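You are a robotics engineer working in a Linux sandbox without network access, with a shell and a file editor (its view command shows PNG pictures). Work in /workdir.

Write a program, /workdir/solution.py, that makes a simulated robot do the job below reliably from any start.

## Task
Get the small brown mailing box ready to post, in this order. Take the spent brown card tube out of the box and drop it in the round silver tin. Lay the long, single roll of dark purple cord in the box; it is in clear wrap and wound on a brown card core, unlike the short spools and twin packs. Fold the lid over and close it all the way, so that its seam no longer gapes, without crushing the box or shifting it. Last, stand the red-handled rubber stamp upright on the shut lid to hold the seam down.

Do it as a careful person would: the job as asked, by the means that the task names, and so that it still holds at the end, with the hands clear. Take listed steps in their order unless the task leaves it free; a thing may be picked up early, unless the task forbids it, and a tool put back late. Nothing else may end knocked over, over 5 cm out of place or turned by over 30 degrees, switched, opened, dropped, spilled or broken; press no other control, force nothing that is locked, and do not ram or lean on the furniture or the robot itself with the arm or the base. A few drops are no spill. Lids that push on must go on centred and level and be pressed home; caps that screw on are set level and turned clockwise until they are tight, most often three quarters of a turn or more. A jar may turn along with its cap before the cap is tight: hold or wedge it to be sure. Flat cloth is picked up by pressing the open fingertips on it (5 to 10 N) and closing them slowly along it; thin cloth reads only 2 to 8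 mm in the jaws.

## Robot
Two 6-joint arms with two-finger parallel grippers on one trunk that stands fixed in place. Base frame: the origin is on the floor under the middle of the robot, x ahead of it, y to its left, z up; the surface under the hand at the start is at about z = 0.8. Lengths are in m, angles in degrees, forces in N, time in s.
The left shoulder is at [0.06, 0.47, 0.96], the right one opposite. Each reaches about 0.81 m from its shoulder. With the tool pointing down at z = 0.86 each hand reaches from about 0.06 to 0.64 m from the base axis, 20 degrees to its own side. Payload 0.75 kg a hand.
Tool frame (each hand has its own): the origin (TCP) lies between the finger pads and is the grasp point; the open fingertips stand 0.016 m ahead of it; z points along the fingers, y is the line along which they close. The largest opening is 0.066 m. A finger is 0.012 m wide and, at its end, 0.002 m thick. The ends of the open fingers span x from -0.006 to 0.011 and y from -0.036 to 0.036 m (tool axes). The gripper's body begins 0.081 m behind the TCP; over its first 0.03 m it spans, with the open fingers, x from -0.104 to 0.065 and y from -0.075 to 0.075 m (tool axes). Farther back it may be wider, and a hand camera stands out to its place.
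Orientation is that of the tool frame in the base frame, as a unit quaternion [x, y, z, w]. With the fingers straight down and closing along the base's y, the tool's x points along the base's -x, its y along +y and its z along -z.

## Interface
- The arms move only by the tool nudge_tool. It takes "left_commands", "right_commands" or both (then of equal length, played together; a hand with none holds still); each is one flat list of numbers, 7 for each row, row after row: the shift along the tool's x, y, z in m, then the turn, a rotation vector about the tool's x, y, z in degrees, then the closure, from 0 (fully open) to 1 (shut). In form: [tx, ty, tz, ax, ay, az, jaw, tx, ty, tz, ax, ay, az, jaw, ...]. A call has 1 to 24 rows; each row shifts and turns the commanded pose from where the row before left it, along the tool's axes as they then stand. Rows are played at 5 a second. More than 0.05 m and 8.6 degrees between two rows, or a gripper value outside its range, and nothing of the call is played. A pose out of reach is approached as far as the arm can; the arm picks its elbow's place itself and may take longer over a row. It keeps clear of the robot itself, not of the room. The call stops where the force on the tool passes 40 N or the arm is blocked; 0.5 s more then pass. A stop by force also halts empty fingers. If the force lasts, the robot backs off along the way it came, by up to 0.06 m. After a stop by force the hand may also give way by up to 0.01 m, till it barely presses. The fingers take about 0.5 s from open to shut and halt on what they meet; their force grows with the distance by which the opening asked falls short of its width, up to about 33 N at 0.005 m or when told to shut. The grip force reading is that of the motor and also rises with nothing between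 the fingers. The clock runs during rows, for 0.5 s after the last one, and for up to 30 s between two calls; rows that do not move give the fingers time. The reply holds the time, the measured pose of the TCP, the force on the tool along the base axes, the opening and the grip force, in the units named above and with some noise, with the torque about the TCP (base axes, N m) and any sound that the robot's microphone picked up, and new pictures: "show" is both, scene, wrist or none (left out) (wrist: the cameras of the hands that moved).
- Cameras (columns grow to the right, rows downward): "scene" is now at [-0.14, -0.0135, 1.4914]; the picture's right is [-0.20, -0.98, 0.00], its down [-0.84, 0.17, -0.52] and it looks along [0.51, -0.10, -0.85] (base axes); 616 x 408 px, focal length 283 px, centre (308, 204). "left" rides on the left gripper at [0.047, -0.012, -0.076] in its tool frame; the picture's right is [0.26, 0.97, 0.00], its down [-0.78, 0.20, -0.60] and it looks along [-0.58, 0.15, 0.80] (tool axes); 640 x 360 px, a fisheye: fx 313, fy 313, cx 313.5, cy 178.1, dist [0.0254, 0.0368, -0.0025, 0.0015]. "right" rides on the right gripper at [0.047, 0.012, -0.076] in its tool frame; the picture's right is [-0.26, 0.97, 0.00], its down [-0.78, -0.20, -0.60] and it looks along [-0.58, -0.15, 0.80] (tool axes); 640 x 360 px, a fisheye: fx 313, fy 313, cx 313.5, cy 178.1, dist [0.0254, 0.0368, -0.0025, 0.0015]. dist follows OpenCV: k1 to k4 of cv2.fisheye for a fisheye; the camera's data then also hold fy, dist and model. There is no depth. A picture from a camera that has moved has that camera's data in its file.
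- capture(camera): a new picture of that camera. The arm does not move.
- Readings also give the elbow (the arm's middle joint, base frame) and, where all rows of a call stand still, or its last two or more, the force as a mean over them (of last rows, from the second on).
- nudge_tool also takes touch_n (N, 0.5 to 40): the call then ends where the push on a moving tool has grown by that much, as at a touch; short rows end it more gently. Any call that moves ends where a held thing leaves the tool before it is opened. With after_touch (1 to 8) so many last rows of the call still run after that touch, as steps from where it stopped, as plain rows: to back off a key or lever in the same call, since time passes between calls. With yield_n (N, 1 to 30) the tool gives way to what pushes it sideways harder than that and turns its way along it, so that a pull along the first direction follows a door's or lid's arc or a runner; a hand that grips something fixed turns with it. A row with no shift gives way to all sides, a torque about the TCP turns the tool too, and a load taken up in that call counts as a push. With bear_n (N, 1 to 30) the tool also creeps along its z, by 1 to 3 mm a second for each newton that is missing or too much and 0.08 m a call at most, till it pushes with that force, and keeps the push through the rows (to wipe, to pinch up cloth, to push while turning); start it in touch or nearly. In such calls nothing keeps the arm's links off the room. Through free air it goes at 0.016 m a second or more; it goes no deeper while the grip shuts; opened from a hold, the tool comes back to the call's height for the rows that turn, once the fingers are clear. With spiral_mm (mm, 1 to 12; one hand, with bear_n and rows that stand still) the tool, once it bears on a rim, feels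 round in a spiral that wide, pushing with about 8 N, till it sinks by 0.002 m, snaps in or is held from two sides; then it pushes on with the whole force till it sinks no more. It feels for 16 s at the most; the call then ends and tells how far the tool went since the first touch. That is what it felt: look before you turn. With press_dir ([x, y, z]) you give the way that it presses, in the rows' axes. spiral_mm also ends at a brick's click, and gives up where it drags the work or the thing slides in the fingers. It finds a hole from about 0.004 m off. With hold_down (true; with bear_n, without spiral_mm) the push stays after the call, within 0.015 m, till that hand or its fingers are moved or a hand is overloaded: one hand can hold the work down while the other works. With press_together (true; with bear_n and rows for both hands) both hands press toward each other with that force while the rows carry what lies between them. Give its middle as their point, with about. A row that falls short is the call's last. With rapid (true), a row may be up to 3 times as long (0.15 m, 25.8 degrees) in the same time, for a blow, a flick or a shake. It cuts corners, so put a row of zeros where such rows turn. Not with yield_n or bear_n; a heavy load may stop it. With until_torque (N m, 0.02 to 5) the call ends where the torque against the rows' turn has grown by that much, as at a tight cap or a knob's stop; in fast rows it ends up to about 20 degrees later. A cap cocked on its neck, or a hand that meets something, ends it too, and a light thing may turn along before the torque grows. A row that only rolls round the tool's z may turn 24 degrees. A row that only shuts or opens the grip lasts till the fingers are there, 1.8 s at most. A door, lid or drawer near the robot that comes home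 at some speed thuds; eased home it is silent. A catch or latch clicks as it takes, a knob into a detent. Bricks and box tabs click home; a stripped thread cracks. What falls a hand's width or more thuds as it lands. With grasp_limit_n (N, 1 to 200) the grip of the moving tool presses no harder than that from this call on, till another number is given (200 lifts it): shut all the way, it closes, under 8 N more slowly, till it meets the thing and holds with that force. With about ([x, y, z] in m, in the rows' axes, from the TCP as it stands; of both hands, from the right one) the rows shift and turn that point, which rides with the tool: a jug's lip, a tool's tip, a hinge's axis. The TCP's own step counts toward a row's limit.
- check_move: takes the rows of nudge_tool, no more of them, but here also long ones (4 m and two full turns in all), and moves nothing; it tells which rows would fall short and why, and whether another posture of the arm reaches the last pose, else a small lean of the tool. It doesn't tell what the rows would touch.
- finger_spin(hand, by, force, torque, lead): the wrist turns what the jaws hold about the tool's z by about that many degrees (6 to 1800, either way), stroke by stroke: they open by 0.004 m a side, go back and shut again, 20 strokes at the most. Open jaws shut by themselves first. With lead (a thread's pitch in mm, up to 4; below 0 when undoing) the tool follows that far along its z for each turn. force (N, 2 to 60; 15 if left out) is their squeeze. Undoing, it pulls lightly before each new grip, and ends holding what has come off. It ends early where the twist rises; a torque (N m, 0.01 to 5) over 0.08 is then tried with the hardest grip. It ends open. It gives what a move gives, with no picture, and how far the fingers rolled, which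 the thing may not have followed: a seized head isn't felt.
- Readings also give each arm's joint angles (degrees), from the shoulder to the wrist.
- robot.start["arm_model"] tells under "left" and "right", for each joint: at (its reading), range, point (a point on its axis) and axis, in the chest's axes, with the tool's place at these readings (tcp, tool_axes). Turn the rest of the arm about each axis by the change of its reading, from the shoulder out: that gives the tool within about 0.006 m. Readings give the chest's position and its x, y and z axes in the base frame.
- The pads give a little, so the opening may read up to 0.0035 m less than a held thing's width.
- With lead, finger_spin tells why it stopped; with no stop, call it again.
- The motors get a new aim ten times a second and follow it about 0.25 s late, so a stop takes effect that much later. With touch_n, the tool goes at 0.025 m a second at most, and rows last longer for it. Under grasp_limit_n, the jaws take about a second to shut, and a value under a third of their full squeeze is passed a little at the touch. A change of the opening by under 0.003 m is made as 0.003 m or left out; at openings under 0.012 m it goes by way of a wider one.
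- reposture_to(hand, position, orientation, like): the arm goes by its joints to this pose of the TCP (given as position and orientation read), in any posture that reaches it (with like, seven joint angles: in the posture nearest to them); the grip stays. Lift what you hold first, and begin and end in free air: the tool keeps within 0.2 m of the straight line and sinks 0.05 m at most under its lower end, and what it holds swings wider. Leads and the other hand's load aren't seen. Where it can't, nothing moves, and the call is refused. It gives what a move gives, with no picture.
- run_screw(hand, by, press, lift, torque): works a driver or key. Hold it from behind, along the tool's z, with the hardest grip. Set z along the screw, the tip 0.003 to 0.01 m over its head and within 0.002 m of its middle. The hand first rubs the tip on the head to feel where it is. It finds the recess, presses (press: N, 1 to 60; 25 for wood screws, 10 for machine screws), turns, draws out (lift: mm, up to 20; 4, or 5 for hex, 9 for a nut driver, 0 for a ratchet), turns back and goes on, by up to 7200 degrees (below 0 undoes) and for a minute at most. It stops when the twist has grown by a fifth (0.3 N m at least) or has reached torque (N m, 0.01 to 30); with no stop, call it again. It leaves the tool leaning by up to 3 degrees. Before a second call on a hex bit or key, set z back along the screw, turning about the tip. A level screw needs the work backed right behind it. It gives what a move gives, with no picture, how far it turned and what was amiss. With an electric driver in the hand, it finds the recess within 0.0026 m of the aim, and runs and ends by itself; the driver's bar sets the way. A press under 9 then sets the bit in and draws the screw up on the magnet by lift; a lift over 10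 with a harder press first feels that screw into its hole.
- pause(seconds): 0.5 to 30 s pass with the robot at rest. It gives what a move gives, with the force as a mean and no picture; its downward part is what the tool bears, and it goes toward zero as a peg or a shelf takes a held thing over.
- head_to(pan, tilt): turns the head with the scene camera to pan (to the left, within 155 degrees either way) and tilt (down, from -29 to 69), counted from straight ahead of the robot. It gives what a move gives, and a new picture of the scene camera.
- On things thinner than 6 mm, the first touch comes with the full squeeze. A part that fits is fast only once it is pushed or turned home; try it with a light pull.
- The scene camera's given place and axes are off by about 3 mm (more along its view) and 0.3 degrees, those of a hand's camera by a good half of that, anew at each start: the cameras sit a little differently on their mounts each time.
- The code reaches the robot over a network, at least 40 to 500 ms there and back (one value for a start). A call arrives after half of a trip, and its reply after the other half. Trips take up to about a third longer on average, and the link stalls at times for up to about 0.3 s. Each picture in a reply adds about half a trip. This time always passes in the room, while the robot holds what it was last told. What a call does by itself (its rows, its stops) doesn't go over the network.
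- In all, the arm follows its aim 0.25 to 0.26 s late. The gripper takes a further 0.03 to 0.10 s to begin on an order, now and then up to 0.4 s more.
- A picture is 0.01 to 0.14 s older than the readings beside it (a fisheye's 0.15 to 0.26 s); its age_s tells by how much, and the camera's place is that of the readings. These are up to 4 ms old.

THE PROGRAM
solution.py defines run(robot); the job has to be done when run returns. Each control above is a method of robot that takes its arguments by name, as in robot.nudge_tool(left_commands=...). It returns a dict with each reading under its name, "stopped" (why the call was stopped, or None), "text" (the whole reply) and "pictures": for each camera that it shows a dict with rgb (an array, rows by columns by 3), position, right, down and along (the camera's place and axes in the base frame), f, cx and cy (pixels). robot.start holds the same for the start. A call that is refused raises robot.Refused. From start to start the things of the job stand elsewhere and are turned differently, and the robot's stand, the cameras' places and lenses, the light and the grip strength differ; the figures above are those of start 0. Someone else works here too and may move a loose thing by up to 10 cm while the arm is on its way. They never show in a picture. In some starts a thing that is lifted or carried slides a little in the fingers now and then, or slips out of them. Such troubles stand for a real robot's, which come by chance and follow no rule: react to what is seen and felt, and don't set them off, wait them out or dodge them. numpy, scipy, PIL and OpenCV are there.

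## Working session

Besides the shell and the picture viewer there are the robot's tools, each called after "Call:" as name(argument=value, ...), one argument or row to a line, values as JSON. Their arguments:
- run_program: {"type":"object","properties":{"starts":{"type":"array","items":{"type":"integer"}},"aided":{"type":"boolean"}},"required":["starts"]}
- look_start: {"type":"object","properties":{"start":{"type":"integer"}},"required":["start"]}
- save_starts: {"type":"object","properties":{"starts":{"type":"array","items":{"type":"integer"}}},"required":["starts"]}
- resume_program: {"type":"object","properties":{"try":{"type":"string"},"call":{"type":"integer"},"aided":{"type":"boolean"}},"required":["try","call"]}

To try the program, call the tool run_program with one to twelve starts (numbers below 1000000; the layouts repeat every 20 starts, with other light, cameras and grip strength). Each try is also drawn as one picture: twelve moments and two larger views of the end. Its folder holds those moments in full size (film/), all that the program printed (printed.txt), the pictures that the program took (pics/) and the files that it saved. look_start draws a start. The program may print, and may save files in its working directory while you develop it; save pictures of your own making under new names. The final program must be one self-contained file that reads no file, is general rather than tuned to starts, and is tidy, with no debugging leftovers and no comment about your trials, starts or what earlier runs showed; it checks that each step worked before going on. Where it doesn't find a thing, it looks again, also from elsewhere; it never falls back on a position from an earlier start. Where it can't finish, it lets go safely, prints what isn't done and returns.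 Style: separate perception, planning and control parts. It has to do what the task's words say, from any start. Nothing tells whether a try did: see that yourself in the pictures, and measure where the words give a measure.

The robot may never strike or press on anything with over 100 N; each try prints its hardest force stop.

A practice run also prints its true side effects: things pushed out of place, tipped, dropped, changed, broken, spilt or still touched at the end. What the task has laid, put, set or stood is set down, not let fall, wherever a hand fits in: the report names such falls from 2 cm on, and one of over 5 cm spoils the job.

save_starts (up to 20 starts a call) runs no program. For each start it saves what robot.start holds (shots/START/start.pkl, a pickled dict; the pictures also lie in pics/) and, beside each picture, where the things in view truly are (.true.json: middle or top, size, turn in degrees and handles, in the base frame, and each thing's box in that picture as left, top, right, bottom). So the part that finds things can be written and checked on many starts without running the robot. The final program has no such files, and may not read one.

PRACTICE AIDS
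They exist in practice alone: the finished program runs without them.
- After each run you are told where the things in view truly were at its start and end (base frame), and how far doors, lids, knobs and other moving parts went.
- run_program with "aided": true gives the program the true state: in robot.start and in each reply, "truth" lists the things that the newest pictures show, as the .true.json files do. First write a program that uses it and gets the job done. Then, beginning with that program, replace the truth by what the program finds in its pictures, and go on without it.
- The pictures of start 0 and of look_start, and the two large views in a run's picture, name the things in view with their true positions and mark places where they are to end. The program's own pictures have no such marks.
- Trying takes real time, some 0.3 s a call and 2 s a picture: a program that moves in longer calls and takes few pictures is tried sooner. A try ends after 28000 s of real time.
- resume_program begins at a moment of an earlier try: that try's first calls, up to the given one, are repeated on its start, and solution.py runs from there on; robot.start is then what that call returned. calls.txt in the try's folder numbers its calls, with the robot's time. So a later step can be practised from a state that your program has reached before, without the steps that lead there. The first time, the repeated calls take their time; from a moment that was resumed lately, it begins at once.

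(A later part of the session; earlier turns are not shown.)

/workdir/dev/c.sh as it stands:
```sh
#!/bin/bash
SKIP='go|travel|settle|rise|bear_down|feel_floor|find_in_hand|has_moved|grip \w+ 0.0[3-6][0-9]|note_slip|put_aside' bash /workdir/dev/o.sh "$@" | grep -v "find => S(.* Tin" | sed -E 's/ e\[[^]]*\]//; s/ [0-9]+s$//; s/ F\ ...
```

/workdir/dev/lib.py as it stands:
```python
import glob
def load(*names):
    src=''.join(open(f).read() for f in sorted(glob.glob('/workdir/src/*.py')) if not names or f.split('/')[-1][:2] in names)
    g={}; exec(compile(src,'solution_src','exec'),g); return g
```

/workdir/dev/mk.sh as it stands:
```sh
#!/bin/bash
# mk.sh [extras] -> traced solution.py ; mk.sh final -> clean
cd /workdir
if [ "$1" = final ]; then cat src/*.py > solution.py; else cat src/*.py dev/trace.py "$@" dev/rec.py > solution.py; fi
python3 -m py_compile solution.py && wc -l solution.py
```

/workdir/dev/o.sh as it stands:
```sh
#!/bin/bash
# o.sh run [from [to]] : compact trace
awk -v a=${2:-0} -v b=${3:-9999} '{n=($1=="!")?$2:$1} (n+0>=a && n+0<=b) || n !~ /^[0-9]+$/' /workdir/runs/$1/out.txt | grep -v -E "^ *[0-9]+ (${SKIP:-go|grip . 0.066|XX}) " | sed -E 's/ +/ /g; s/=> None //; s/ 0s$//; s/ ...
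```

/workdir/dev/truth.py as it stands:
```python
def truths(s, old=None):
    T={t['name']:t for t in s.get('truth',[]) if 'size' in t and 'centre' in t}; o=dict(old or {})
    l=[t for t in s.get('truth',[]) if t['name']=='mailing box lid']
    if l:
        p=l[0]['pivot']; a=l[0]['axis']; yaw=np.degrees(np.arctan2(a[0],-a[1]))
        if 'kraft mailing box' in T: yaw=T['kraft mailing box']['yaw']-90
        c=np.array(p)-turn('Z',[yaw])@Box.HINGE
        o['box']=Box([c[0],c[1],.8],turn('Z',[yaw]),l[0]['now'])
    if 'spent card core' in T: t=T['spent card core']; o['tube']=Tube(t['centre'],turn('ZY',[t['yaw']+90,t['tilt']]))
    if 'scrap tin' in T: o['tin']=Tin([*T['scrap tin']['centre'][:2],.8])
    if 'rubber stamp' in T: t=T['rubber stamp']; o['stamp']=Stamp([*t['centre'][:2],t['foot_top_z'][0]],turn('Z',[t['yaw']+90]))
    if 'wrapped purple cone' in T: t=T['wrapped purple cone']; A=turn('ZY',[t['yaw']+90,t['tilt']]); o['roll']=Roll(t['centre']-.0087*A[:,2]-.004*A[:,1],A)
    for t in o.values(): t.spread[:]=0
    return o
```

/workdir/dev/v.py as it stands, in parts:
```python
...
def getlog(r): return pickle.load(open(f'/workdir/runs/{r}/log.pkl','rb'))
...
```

Call:
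run_program(
  starts=[198,185,164,167],
  aided=true,
)

```text
start 198: the program ran to its end; ended at 240 s after 90 calls; force stops 0; side effects: none; picture: runs/043_start198/film.png
truly, at the start (base frame, m): spent card core middle [0.39, 0.05, 0.825], turned -90.0 degrees; scrap tin top [0.421, -0.076, 0.804], turned 13.0 degrees; wrapped purple cone middle [0.444, 0.226, 0.815], turned -90.0 degrees; mailing box top [0.39, 0.05, 0.804], turned 90.0 degrees; mailing box lid middle [0.318, 0.05, 0.901], turned to 110.0 degrees (shut 0.0, open 115.0); rubber stamp middle [0.38, -0.212, 0.839], turned 82.0 degrees; mailing box top top [0.314, 0.05, 0.905], turned 90.0 degrees; scrap tin middle [0.421, -0.076, 0.825], turned 13.0 degrees; kraft mailing box middle [0.39, 0.05, 0.821], turned 90.0 degrees; prussian blue cord spool middle [0.603, 0.168, 0.922], turned -90.0 degrees; whale-fall blue cord spool middle [0.603, 0.139, 0.922], turned -90.0 degrees; iceland blue cord spool middle [0.603, 0.198, 0.922], turned -90.0 degrees; jade blue cord spool middle [0.603, 0.109, 0.922], turned -90.0 degrees; wave blue cord spool middle [0.632, 0.168, 0.956], turned -90.0 degrees; moonlight blue cord spool middle [0.632, 0.138, 0.956], turned -90.0 degrees; sea blue cord spool middle [0.632, 0.197, 0.956], turned -90.0 degrees
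truly, at the end (base frame, m): spent card core middle [0.418, -0.084, 0.825], turned -136.0 degrees; wrapped purple cone middle [0.383, 0.062, 0.816], turned 179.0 degrees; mailing box top [0.39, 0.05, 0.804], turned 90.0 degrees; mailing box lid middle [0.318, 0.05, 0.901], turned to 110.4 degrees (shut 0.0, open 115.0); rubber stamp middle [0.38, -0.212, 0.839], turned 82.0 degrees; mailing box top top [0.313, 0.05, 0.905], turned 90.0 degrees; sponge middle [0.32, -0.55, 0.816]; wrapped coral spool middle [0.538, 0.386, 0.814], turned 72.0 degrees; wrapped lilac spool middle [0.527, 0.341, 0.814], turned 174.0 degrees; wrapped ivory spool middle [0.554, 0.493, 0.814], turned 46.0 degrees; red cord sample sachet middle [0.55, -0.515, 0.801], turned -86.0 degrees; spray bottle middle [0.42, -0.775, 0.935], turned -30.0 degrees; blossom twin pack middle [0.585, 0.439, 0.814], turned -52.0 degrees; green cord sample sachet middle [0.54, -0.595, 0.801], turned -96.0 degrees; blue cord cone middle [0.605, 0.55, 0.862], turned -90.0 degrees; clear pack of orange cord middle [0.587, 0.314, 0.815], turned -90.0 degrees
truly, parts that move: mailing box lid turns from 0 (shut) to 115 (open) degrees: 110 at the start, 110 to 110.4 on the way, 110.4 at the end; bench scale tare button slides from 0 (shut) to 2 (open) mm: -0 at the start, -0 to -0 on the way, -0 at the end; spray bottle trigger turns from 0 (shut) to 20 (open) degrees: -0 at the start, -0 to -0 on the way, -0 at the end
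Not done: close the lid; stand the stamp on the lid.

start 185: the program ran to its end; ended at 157 s after 62 calls; force stops 0; side effects: none; picture: runs/043_start185/film.png
truly, at the start (base frame, m): spent card core middle [0.39, 0.1, 0.825], turned -90.0 degrees; scrap tin top [0.412, -0.088, 0.804], turned -139.0 degrees; wrapped purple cone middle [0.444, 0.276, 0.815], turned -90.0 degrees; mailing box top [0.39, 0.1, 0.804], turned 90.0 degrees; mailing box lid middle [0.318, 0.1, 0.901], turned to 110.0 degrees (shut 0.0, open 115.0); rubber stamp middle [0.3, -0.183, 0.839], turned 72.0 degrees; mailing box top top [0.314, 0.1, 0.905], turned 90.0 degrees; kraft mailing box middle [0.39, 0.1, 0.821], turned 90.0 degrees; scrap tin middle [0.412, -0.088, 0.825], turned -139.0 degrees; prussian blue cord spool middle [0.603, 0.218, 0.922], turned -90.0 degrees; whale-fall blue cord spool middle [0.603, 0.189, 0.922], turned -90.0 degrees; iceland blue cord spool middle [0.603, 0.248, 0.922], turned -90.0 degrees; jade blue cord spool middle [0.603, 0.159, 0.922], turned -90.0 degrees; wave blue cord spool middle [0.632, 0.218, 0.956], turned -90.0 degrees; moonlight blue cord spool middle [0.632, 0.188, 0.956], turned -90.0 degrees; sea blue cord spool middle [0.632, 0.247, 0.956], turned -90.0 degrees
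truly, at the end (base frame, m): spent card core middle [0.415, -0.093, 0.825], turned -38.0 degrees; scrap tin top [0.412, -0.088, 0.804], turned -139.0 degrees; wrapped purple cone middle [0.387, 0.09, 0.817], turned 0.0 degrees; mailing box top [0.39, 0.1, 0.804], turned 90.0 degrees; mailing box lid middle [0.318, 0.1, 0.901], turned to 110.1 degrees (shut 0.0, open 115.0); rubber stamp middle [0.3, -0.183, 0.839], turned 72.0 degrees; mailing box top top [0.314, 0.1, 0.905], turned 90.0 degrees; sponge middle [0.32, -0.5, 0.816]; spray bottle trigger middle [0.388, -0.707, 1.025], turned to -0.0 degrees (shut 0.0, open 20.0); spray bottle middle [0.42, -0.725, 0.935], turned -30.0 degrees; wrapped lilac spool middle [0.527, 0.391, 0.814], turned 174.0 degrees; wrapped coral spool middle [0.538, 0.436, 0.814], turned 72.0 degrees; red cord sample sachet middle [0.55, -0.465, 0.801], turned -86.0 degrees; green cord sample sachet middle [0.54, -0.545, 0.801], turned -96.0 degrees; wrapped ivory spool middle [0.554, 0.543, 0.814], turned 46.0 degrees; empty bobbin middle [0.535, 0.645, 0.822], turned 110.0 degrees
truly, parts that move: mailing box lid turns from 0 (shut) to 115 (open) degrees: 110 at the start, 110 to 110.1 on the way, 110.1 at the end; bench scale tare button slides from 0 (shut) to 2 (open) mm: -0 at the start, -0 to -0 on the way, -0 at the end; spray bottle trigger turns from 0 (shut) to 20 (open) degrees: -0 at the start, -0 to -0 on the way, -0 at the end
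Not done: close the lid; stand the stamp on the lid.

start 164: the program ran to its end; ended at 205 s after 85 calls; force stops 0; side effects: none; picture: runs/043_start164/film.png
truly, at the start (base frame, m): spent card core middle [0.39, 0.0, 0.825], turned -90.0 degrees; scrap tin top [0.445, -0.243, 0.804], turned 166.0 degrees; wrapped purple cone middle [0.444, 0.176, 0.815], turned -90.0 degrees; mailing box top [0.39, 0.0, 0.804], turned 90.0 degrees; mailing box lid middle [0.318, 0.0, 0.901], turned to 110.0 degrees (shut 0.0, open 115.0); rubber stamp middle [0.368, -0.342, 0.839], turned -89.0 degrees; mailing box top top [0.314, 0.0, 0.905], turned 90.0 degrees; kraft mailing box middle [0.39, 0.0, 0.821], turned 90.0 degrees; scrap tin middle [0.445, -0.243, 0.825], turned 166.0 degrees; bench scale tare button middle [0.544, -0.255, 0.819], slid to -0.0 (shut 0.0, open 0.002); jade blue cord spool middle [0.603, 0.059, 0.922], turned -90.0 degrees; whale-fall blue cord spool middle [0.603, 0.089, 0.922], turned -90.0 degrees; prussian blue cord spool middle [0.603, 0.118, 0.922], turned -90.0 degrees; iceland blue cord spool middle [0.603, 0.148, 0.922], turned -90.0 degrees; kraft sample tray middle [0.62, 0.08, 0.944], turned -90.0 degrees; moonlight blue cord spool middle [0.632, 0.088, 0.956], turned -90.0 degrees
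truly, at the end (base frame, m): spent card core middle [0.436, -0.248, 0.825], turned 166.0 degrees; scrap tin top [0.445, -0.243, 0.804], turned 166.0 degrees; wrapped purple cone middle [0.388, 0.001, 0.818], turned -176.0 degrees; mailing box top [0.39, 0.0, 0.804], turned 90.0 degrees; mailing box lid middle [0.318, 0.0, 0.901], turned to 110.2 degrees (shut 0.0, open 115.0); rubber stamp middle [0.368, -0.342, 0.839], turned -89.0 degrees; mailing box top top [0.314, 0.0, 0.905], turned 90.0 degrees; sponge middle [0.32, -0.6, 0.816]; scrap tin middle [0.445, -0.243, 0.825], turned 166.0 degrees; spray bottle trigger middle [0.388, -0.807, 1.025], turned to -0.0 degrees (shut 0.0, open 20.0); wrapped ivory spool middle [0.554, 0.443, 0.814], turned 46.0 degrees; wrapped coral spool middle [0.538, 0.336, 0.814], turned 72.0 degrees; wrapped lilac spool middle [0.527, 0.291, 0.814], turned 174.0 degrees; red cord sample sachet middle [0.55, -0.565, 0.801], turned -86.0 degrees; blue cord cone middle [0.605, 0.5, 0.862], turned -90.0 degrees; blossom twin pack middle [0.585, 0.389, 0.814], turned -52.0 degrees
truly, parts that move: mailing box lid turns from 0 (shut) to 115 (open) degrees: 110 at the start, 110 to 110.2 on the way, 110.2 at the end; bench scale tare button slides from 0 (shut) to 2 (open) mm: -0 at the start, -0 to -0 on the way, -0 at the end; spray bottle trigger turns from 0 (shut) to 20 (open) degrees: -0 at the start, -0 to -0 on the way, -0 at the end
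Not done: close the lid; stand the stamp on the lid.

start 167: the program ran to its end; ended at 274 s after 119 calls; force stops 0; side effects: none; picture: runs/043_start167/film.png
truly, at the start (base frame, m): spent card core middle [0.39, 0.0, 0.825], turned -90.0 degrees; scrap tin top [0.407, -0.234, 0.804], turned 25.0 degrees; wrapped purple cone middle [0.444, 0.176, 0.815], turned -90.0 degrees; mailing box top [0.39, 0.0, 0.804], turned 90.0 degrees; mailing box lid middle [0.318, 0.0, 0.901], turned to 110.0 degrees (shut 0.0, open 115.0); rubber stamp middle [0.313, -0.305, 0.839], turned 134.0 degrees; mailing box top top [0.314, 0.0, 0.905], turned 90.0 degrees; scrap tin middle [0.407, -0.234, 0.825], turned 25.0 degrees; kraft mailing box middle [0.39, 0.0, 0.821], turned 90.0 degrees; bench scale tare button middle [0.544, -0.255, 0.819], slid to -0.0 (shut 0.0, open 0.002); whale-fall blue cord spool middle [0.603, 0.089, 0.922], turned -90.0 degrees; prussian blue cord spool middle [0.603, 0.118, 0.922], turned -90.0 degrees; jade blue cord spool middle [0.603, 0.059, 0.922], turned -90.0 degrees; iceland blue cord spool middle [0.603, 0.148, 0.922], turned -90.0 degrees; navy twin pack middle [0.562, -0.06, 0.814], turned -93.0 degrees; kraft sample tray middle [0.62, 0.08, 0.944], turned -90.0 degrees
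truly, at the end (base frame, m): spent card core middle [0.403, -0.237, 0.825], turned 179.0 degrees; scrap tin top [0.407, -0.234, 0.804], turned 25.0 degrees; wrapped purple cone middle [0.394, -0.005, 0.816], turned -4.0 degrees; mailing box top [0.391, -0.003, 0.804], turned 89.0 degrees; mailing box lid middle [0.318, -0.001, 0.901], turned to 110.5 degrees (shut 0.0, open 115.0); rubber stamp middle [0.313, -0.305, 0.839], turned 134.0 degrees; mailing box top top [0.314, -0.001, 0.905], turned 89.0 degrees; sponge middle [0.32, -0.6, 0.816]; scrap tin middle [0.407, -0.234, 0.825], turned 25.0 degrees; spray bottle trigger middle [0.388, -0.807, 1.025], turned to -0.0 degrees (shut 0.0, open 20.0); wrapped ivory spool middle [0.554, 0.444, 0.814], turned 46.0 degrees; wrapped coral spool middle [0.538, 0.336, 0.814], turned 72.0 degrees; wrapped lilac spool middle [0.527, 0.292, 0.814], turned 174.0 degrees; blue cord cone middle [0.605, 0.5, 0.862], turned -90.0 degrees; red cord sample sachet middle [0.55, -0.565, 0.801], turned -86.0 degrees; blossom twin pack middle [0.585, 0.389, 0.814], turned -52.0 degrees
truly, parts that move: mailing box lid turns from 0 (shut) to 115 (open) degrees: 110 at the start, 110 to 110.5 on the way, 110.5 at the end; bench scale tare button slides from 0 (shut) to 2 (open) mm: -0 at the start, -0 to -0 on the way, -0 at the end; spray bottle trigger turns from 0 (shut) to 20 (open) degrees: -0 at the start, -0 to -0 on the way, -0 at the end
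Not done: close the lid; stand the stamp on the lid.
```

```bash
cd /workdir; for s in 198 185 164 167; do echo "=== $s"; n=$(grep -m1 -n "plan_move.*left" runs/043_start$s/out.txt | cut -d: -f2 | awk '{print $1}'); bash dev/c.sh 043_start$s 30 130 | grep -v "find =>\|align =>" | cut -c1-130; done; cd dev; python3 - <<'E'
from v import *
for r in ('198','185','164','167'):
    log=getlog('043_start'+r); last=None; out=[]
    for i,s in enumerate(log):
        for x in s.get('truth',[]):
            if x['name']=='wrapped purple cone':
                k=np.r_[np.array(x['centre'])*1e3,x['tilt']]
                if last is None or abs(k-last).max()>14: out.append('%d:(%d %d %d t%d)'%(i,*k)); last=k
    print(r,' '.join(out))
E
```

```text
=== 198
 33 read_label Roll?[.4299 .2254 .8149] z[1 .04 -0] => Roll^[.4299 .2254 .8149] z[-1 -.04 0]
 33 plan_move => T(16.4 L ([.458 .233 .824] <2,10,0>) -> ([.386 .035 .829] <-87,10,-8>) Box)
 39 grip L 0 28.000 at [.4622 .2333 .8182] w.038
 40 pick L 0 => True
 47 TWIST at [.429 .07 .891] w .0367
 47 put L <-87,10,-8> => False
 47 put L <-66,7,-6> => False
 47 put L <-66,7,-6> => False
 47 put L <-66,7,-6> => False
 47 put L <-66,7,-6> => False
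 54 set_down L
 59 read_label Roll^[.3189 .2084 .8152] z[-.06 1 -0] => Roll?[.3189 .2084 .8152] z[.06 -1 0]
 59 plan_move => T(10.3 L ([.319 .208 .824] <93,2,0>) -> ([.387 .052 .83] <-88,2,-8>) Box)
 66 grip L 0 28.000 at [.3231 .2077 .8172] w.042
 67 pick L 0 => True
 84 lower L ([.384 .053 .827] <-88,2,-8>) => True
 86 put L <-88,2,-8> => True
 89 read_label Roll?[.3741 .0549 .8218] z[-.01 1 -.03] => Roll?[.3741 .0549 .8218] z[.01 -1 .03]
Not done: close the lid; stand the stamp on the lid.
=== 185
 30 read_label Roll?[.4349 .2691 .8149] z[1 .03 -0] => Roll^[.4349 .2691 .8149] z[-1 -.03 0]
 30 plan_move => T(16.2 L ([.404 .275 .824] <2,2,0>) -> ([.39 .139 .829] <-89,2,-8>) Box)
 32 pick L 0 => False
 36 read_label Roll^[.3849 .3364 .8149] z[-.25 .97 -0] => Roll?[.3849 .3364 .8149] z[.25 -.97 0]
 36 plan_move => T(15.7 L ([.392 .308 .824] <-76,2,0>) -> ([.393 .068 .83] <-89,2,-8>) Box)
 42 grip L 0 28.000 at [.3942 .3085 .8174] w.040
 43 pick L 1 => True
 49 TWIST at [.431 .181 .89] w .0389
 56 lower L ([.39 .068 .827] <-89,2,-8>) => True
 58 put L <-89,2,-8> => True
 61 read_label Roll?[.3968 .0982 .819] z[-.01 1 0] => Roll?[.3968 .0982 .819] z[.01 -1 -0]
Not done: close the lid; stand the stamp on the lid.
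=== 164
 35 read_label Roll?[.4239 .1674 .815] z[1 -0 -0] => Roll^[.4239 .1674 .815] z[-1 0 0]
 35 plan_move => T(17.8 L ([.394 .174 .824] <0,2,0>) -> ([.377 .042 .829] <-89,2,-8>) Box)
 42 grip L 0 28.000 at [.3947 .173 .8176] w.035
 43 pick L 0 => True
 49 TWIST at [.404 .079 .895] w .0306
 49 put L <-89,2,-8> => False
 49 put L <-59,-1,-5> => False
 49 put L <-59,-1,-5> => False
 49 put L <-59,-1,-5> => False
 49 put L <-59,-1,-5> => False
 56 set_down L
 61 read_label Roll^[.4341 .1328 .8149] z[-.38 .92 0] => Roll^[.4341 .1328 .8149] z[-.38 .92 0]
 61 plan_move => T(9.5 L ([.44 .136 .82] <-67,10,0>) -> ([.376 .012 .828] <-88,10,-8>) Box)
 67 grip L 0 28.000 at [.4388 .1315 .8178] w.041
 68 pick L 0 => True
 77 lower L ([.376 .009 .828] <-88,10,-8>) => True
 79 put L <-88,10,-8> => True
 84 read_label Roll^[.3692 .0119 .8191] z[-.04 1 0] => Roll^[.3692 .0119 .8191] z[-.04 1 0]
Not done: close the lid; stand the stamp on the lid.
=== 167
 35 read_label Roll?[.4275 .1697 .8148] z[1 .02 -0] => Roll^[.4275 .1697 .8148] z[-1 -.02 0]
 35 plan_move => T(18.3 L ([.397 .175 .824] <1,2,0>) -> ([.393 .042 .83] <-90,2,0>) Box)
 43 grip L 0 28.000 at [.3976 .1749 .8173] w.036
 44 pick L 0 => True
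 51 TWIST at [.414 .04 .886] w .0351
 51 put L <-90,2,0> => False
 51 put L <-90,2,0> => False
 51 put L <-90,2,0> => False
 51 put L <-90,2,0> => False
 51 put L <-90,2,0> => False
 58 set_down L
 63 read_label Roll^[.4188 .1177 .8151] z[-.43 .91 -0] => Roll?[.4188 .1177 .8151] z[.43 -.91 0]
 63 plan_move => T(9.5 L ([.418 .119 .82] <-65,18,0>) -> ([.386 .002 .828] <-87,18,-8>) Box)
 71 grip L 0 28.000 at [.4216 .1177 .8185] w.029
 72 pick L 0 => True
 76 lower L ([.421 .159 .819] <-60,18,0>) => True
 78 put L <-64,19,0> => True
 82 tip_over L
 86 read_label Roll?[.3955 .1441 .8151] z[-.57 .82 0] => Roll?[.3955 .1441 .8151] z[.57 -.82 -0]
 86 plan_move => T(9.1 L ([.395 .145 .82] <-55,18,0>) -> ([.386 .002 .828] <-87,18,-8>) Box)
 93 grip L 0 28.000 at [.3994 .1419 .819] w.041
 94 pick L 0 => True
 106 lower L ([.386 -.004 .828] <-87,19,-8>) => False
 113 lower L ([.386 -.004 .828] <-87,19,-8>) => True
 115 put L <-87,18,-8> => True
 118 read_label Roll?[.3976 .0072 .8191] z[.05 1 0] => Roll?[.3976 .0072 .8191] z[-.05 -1 -0]
Not done: close the lid; stand the stamp on the lid.
198 0:(444 226 815 t91) 40:(446 224 842 t91) 41:(446 206 884 t92) 42:(443 169 885 t95) 43:(435 131 887 t96) 44:(424 92 888 t95) 45:(422 92 876 t64) 48:(422 90 924 t65) 49:(394 218 925 t65) 50:(398 215 899 t63) 51:(398 214 873 t63) 53:(326 187 811 t92) 67:(336 187 834 t92) 68:(336 186 881 t92) 69:(338 177 926 t91) 70:(343 164 972 t91) 71:(351 142 984 t90) 72:(359 125 985 t88) 73:(366 108 985 t86) 75:(384 85 961 t86) 76:(383 85 911 t86) 77:(395 75 887 t88) 81:(399 65 862 t91) 83:(387 62 827 t76) 85:(384 62 816 t91)
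185 0:(444 276 815 t91) 31:(398 305 816 t91) 32:(382 329 813 t91) 43:(386 331 836 t91) 44:(404 292 850 t91) 45:(420 244 867 t91) 47:(426 202 888 t91) 50:(423 155 889 t91) 51:(414 110 892 t91) 52:(404 89 883 t91) 56:(387 90 825 t91)
164 0:(444 176 815 t91) 43:(445 177 839 t92) 44:(449 150 878 t93) 45:(448 96 889 t95) 46:(434 42 887 t95) 48:(433 46 868 t120) 50:(431 46 914 t120) 51:(450 118 913 t120) 52:(454 119 880 t118) 53:(455 119 833 t116) 55:(454 128 814 t91) 68:(453 127 838 t91) 69:(449 109 885 t91) 70:(438 65 886 t92) 71:(418 23 888 t91) 72:(403 2 880 t91) 76:(390 1 823 t96)
167 0:(444 176 815 t91) 44:(444 178 838 t91) 45:(449 159 885 t92) 46:(454 106 889 t92) 47:(447 60 892 t92) 48:(429 20 893 t91) 49:(422 3 887 t91) 52:(420 1 940 t92) 53:(409 112 942 t91) 54:(414 112 911 t91) 55:(418 113 877 t91) 57:(429 112 821 t91) 72:(433 111 846 t90) 73:(429 150 847 t90) 76:(429 151 821 t91) 79:(404 135 811 t92) 94:(413 138 836 t91) 97:(412 134 880 t91) 98:(421 87 890 t91) 99:(421 43 890 t91) 100:(412 0 886 t91) 104:(405 -5 864 t91) 106:(408 -4 883 t91) 111:(405 -6 867 t91) 113:(393 -5 822 t91)
```

```bash
cd /workdir; bash dev/mk.sh
```

```text
1814 solution.py
```

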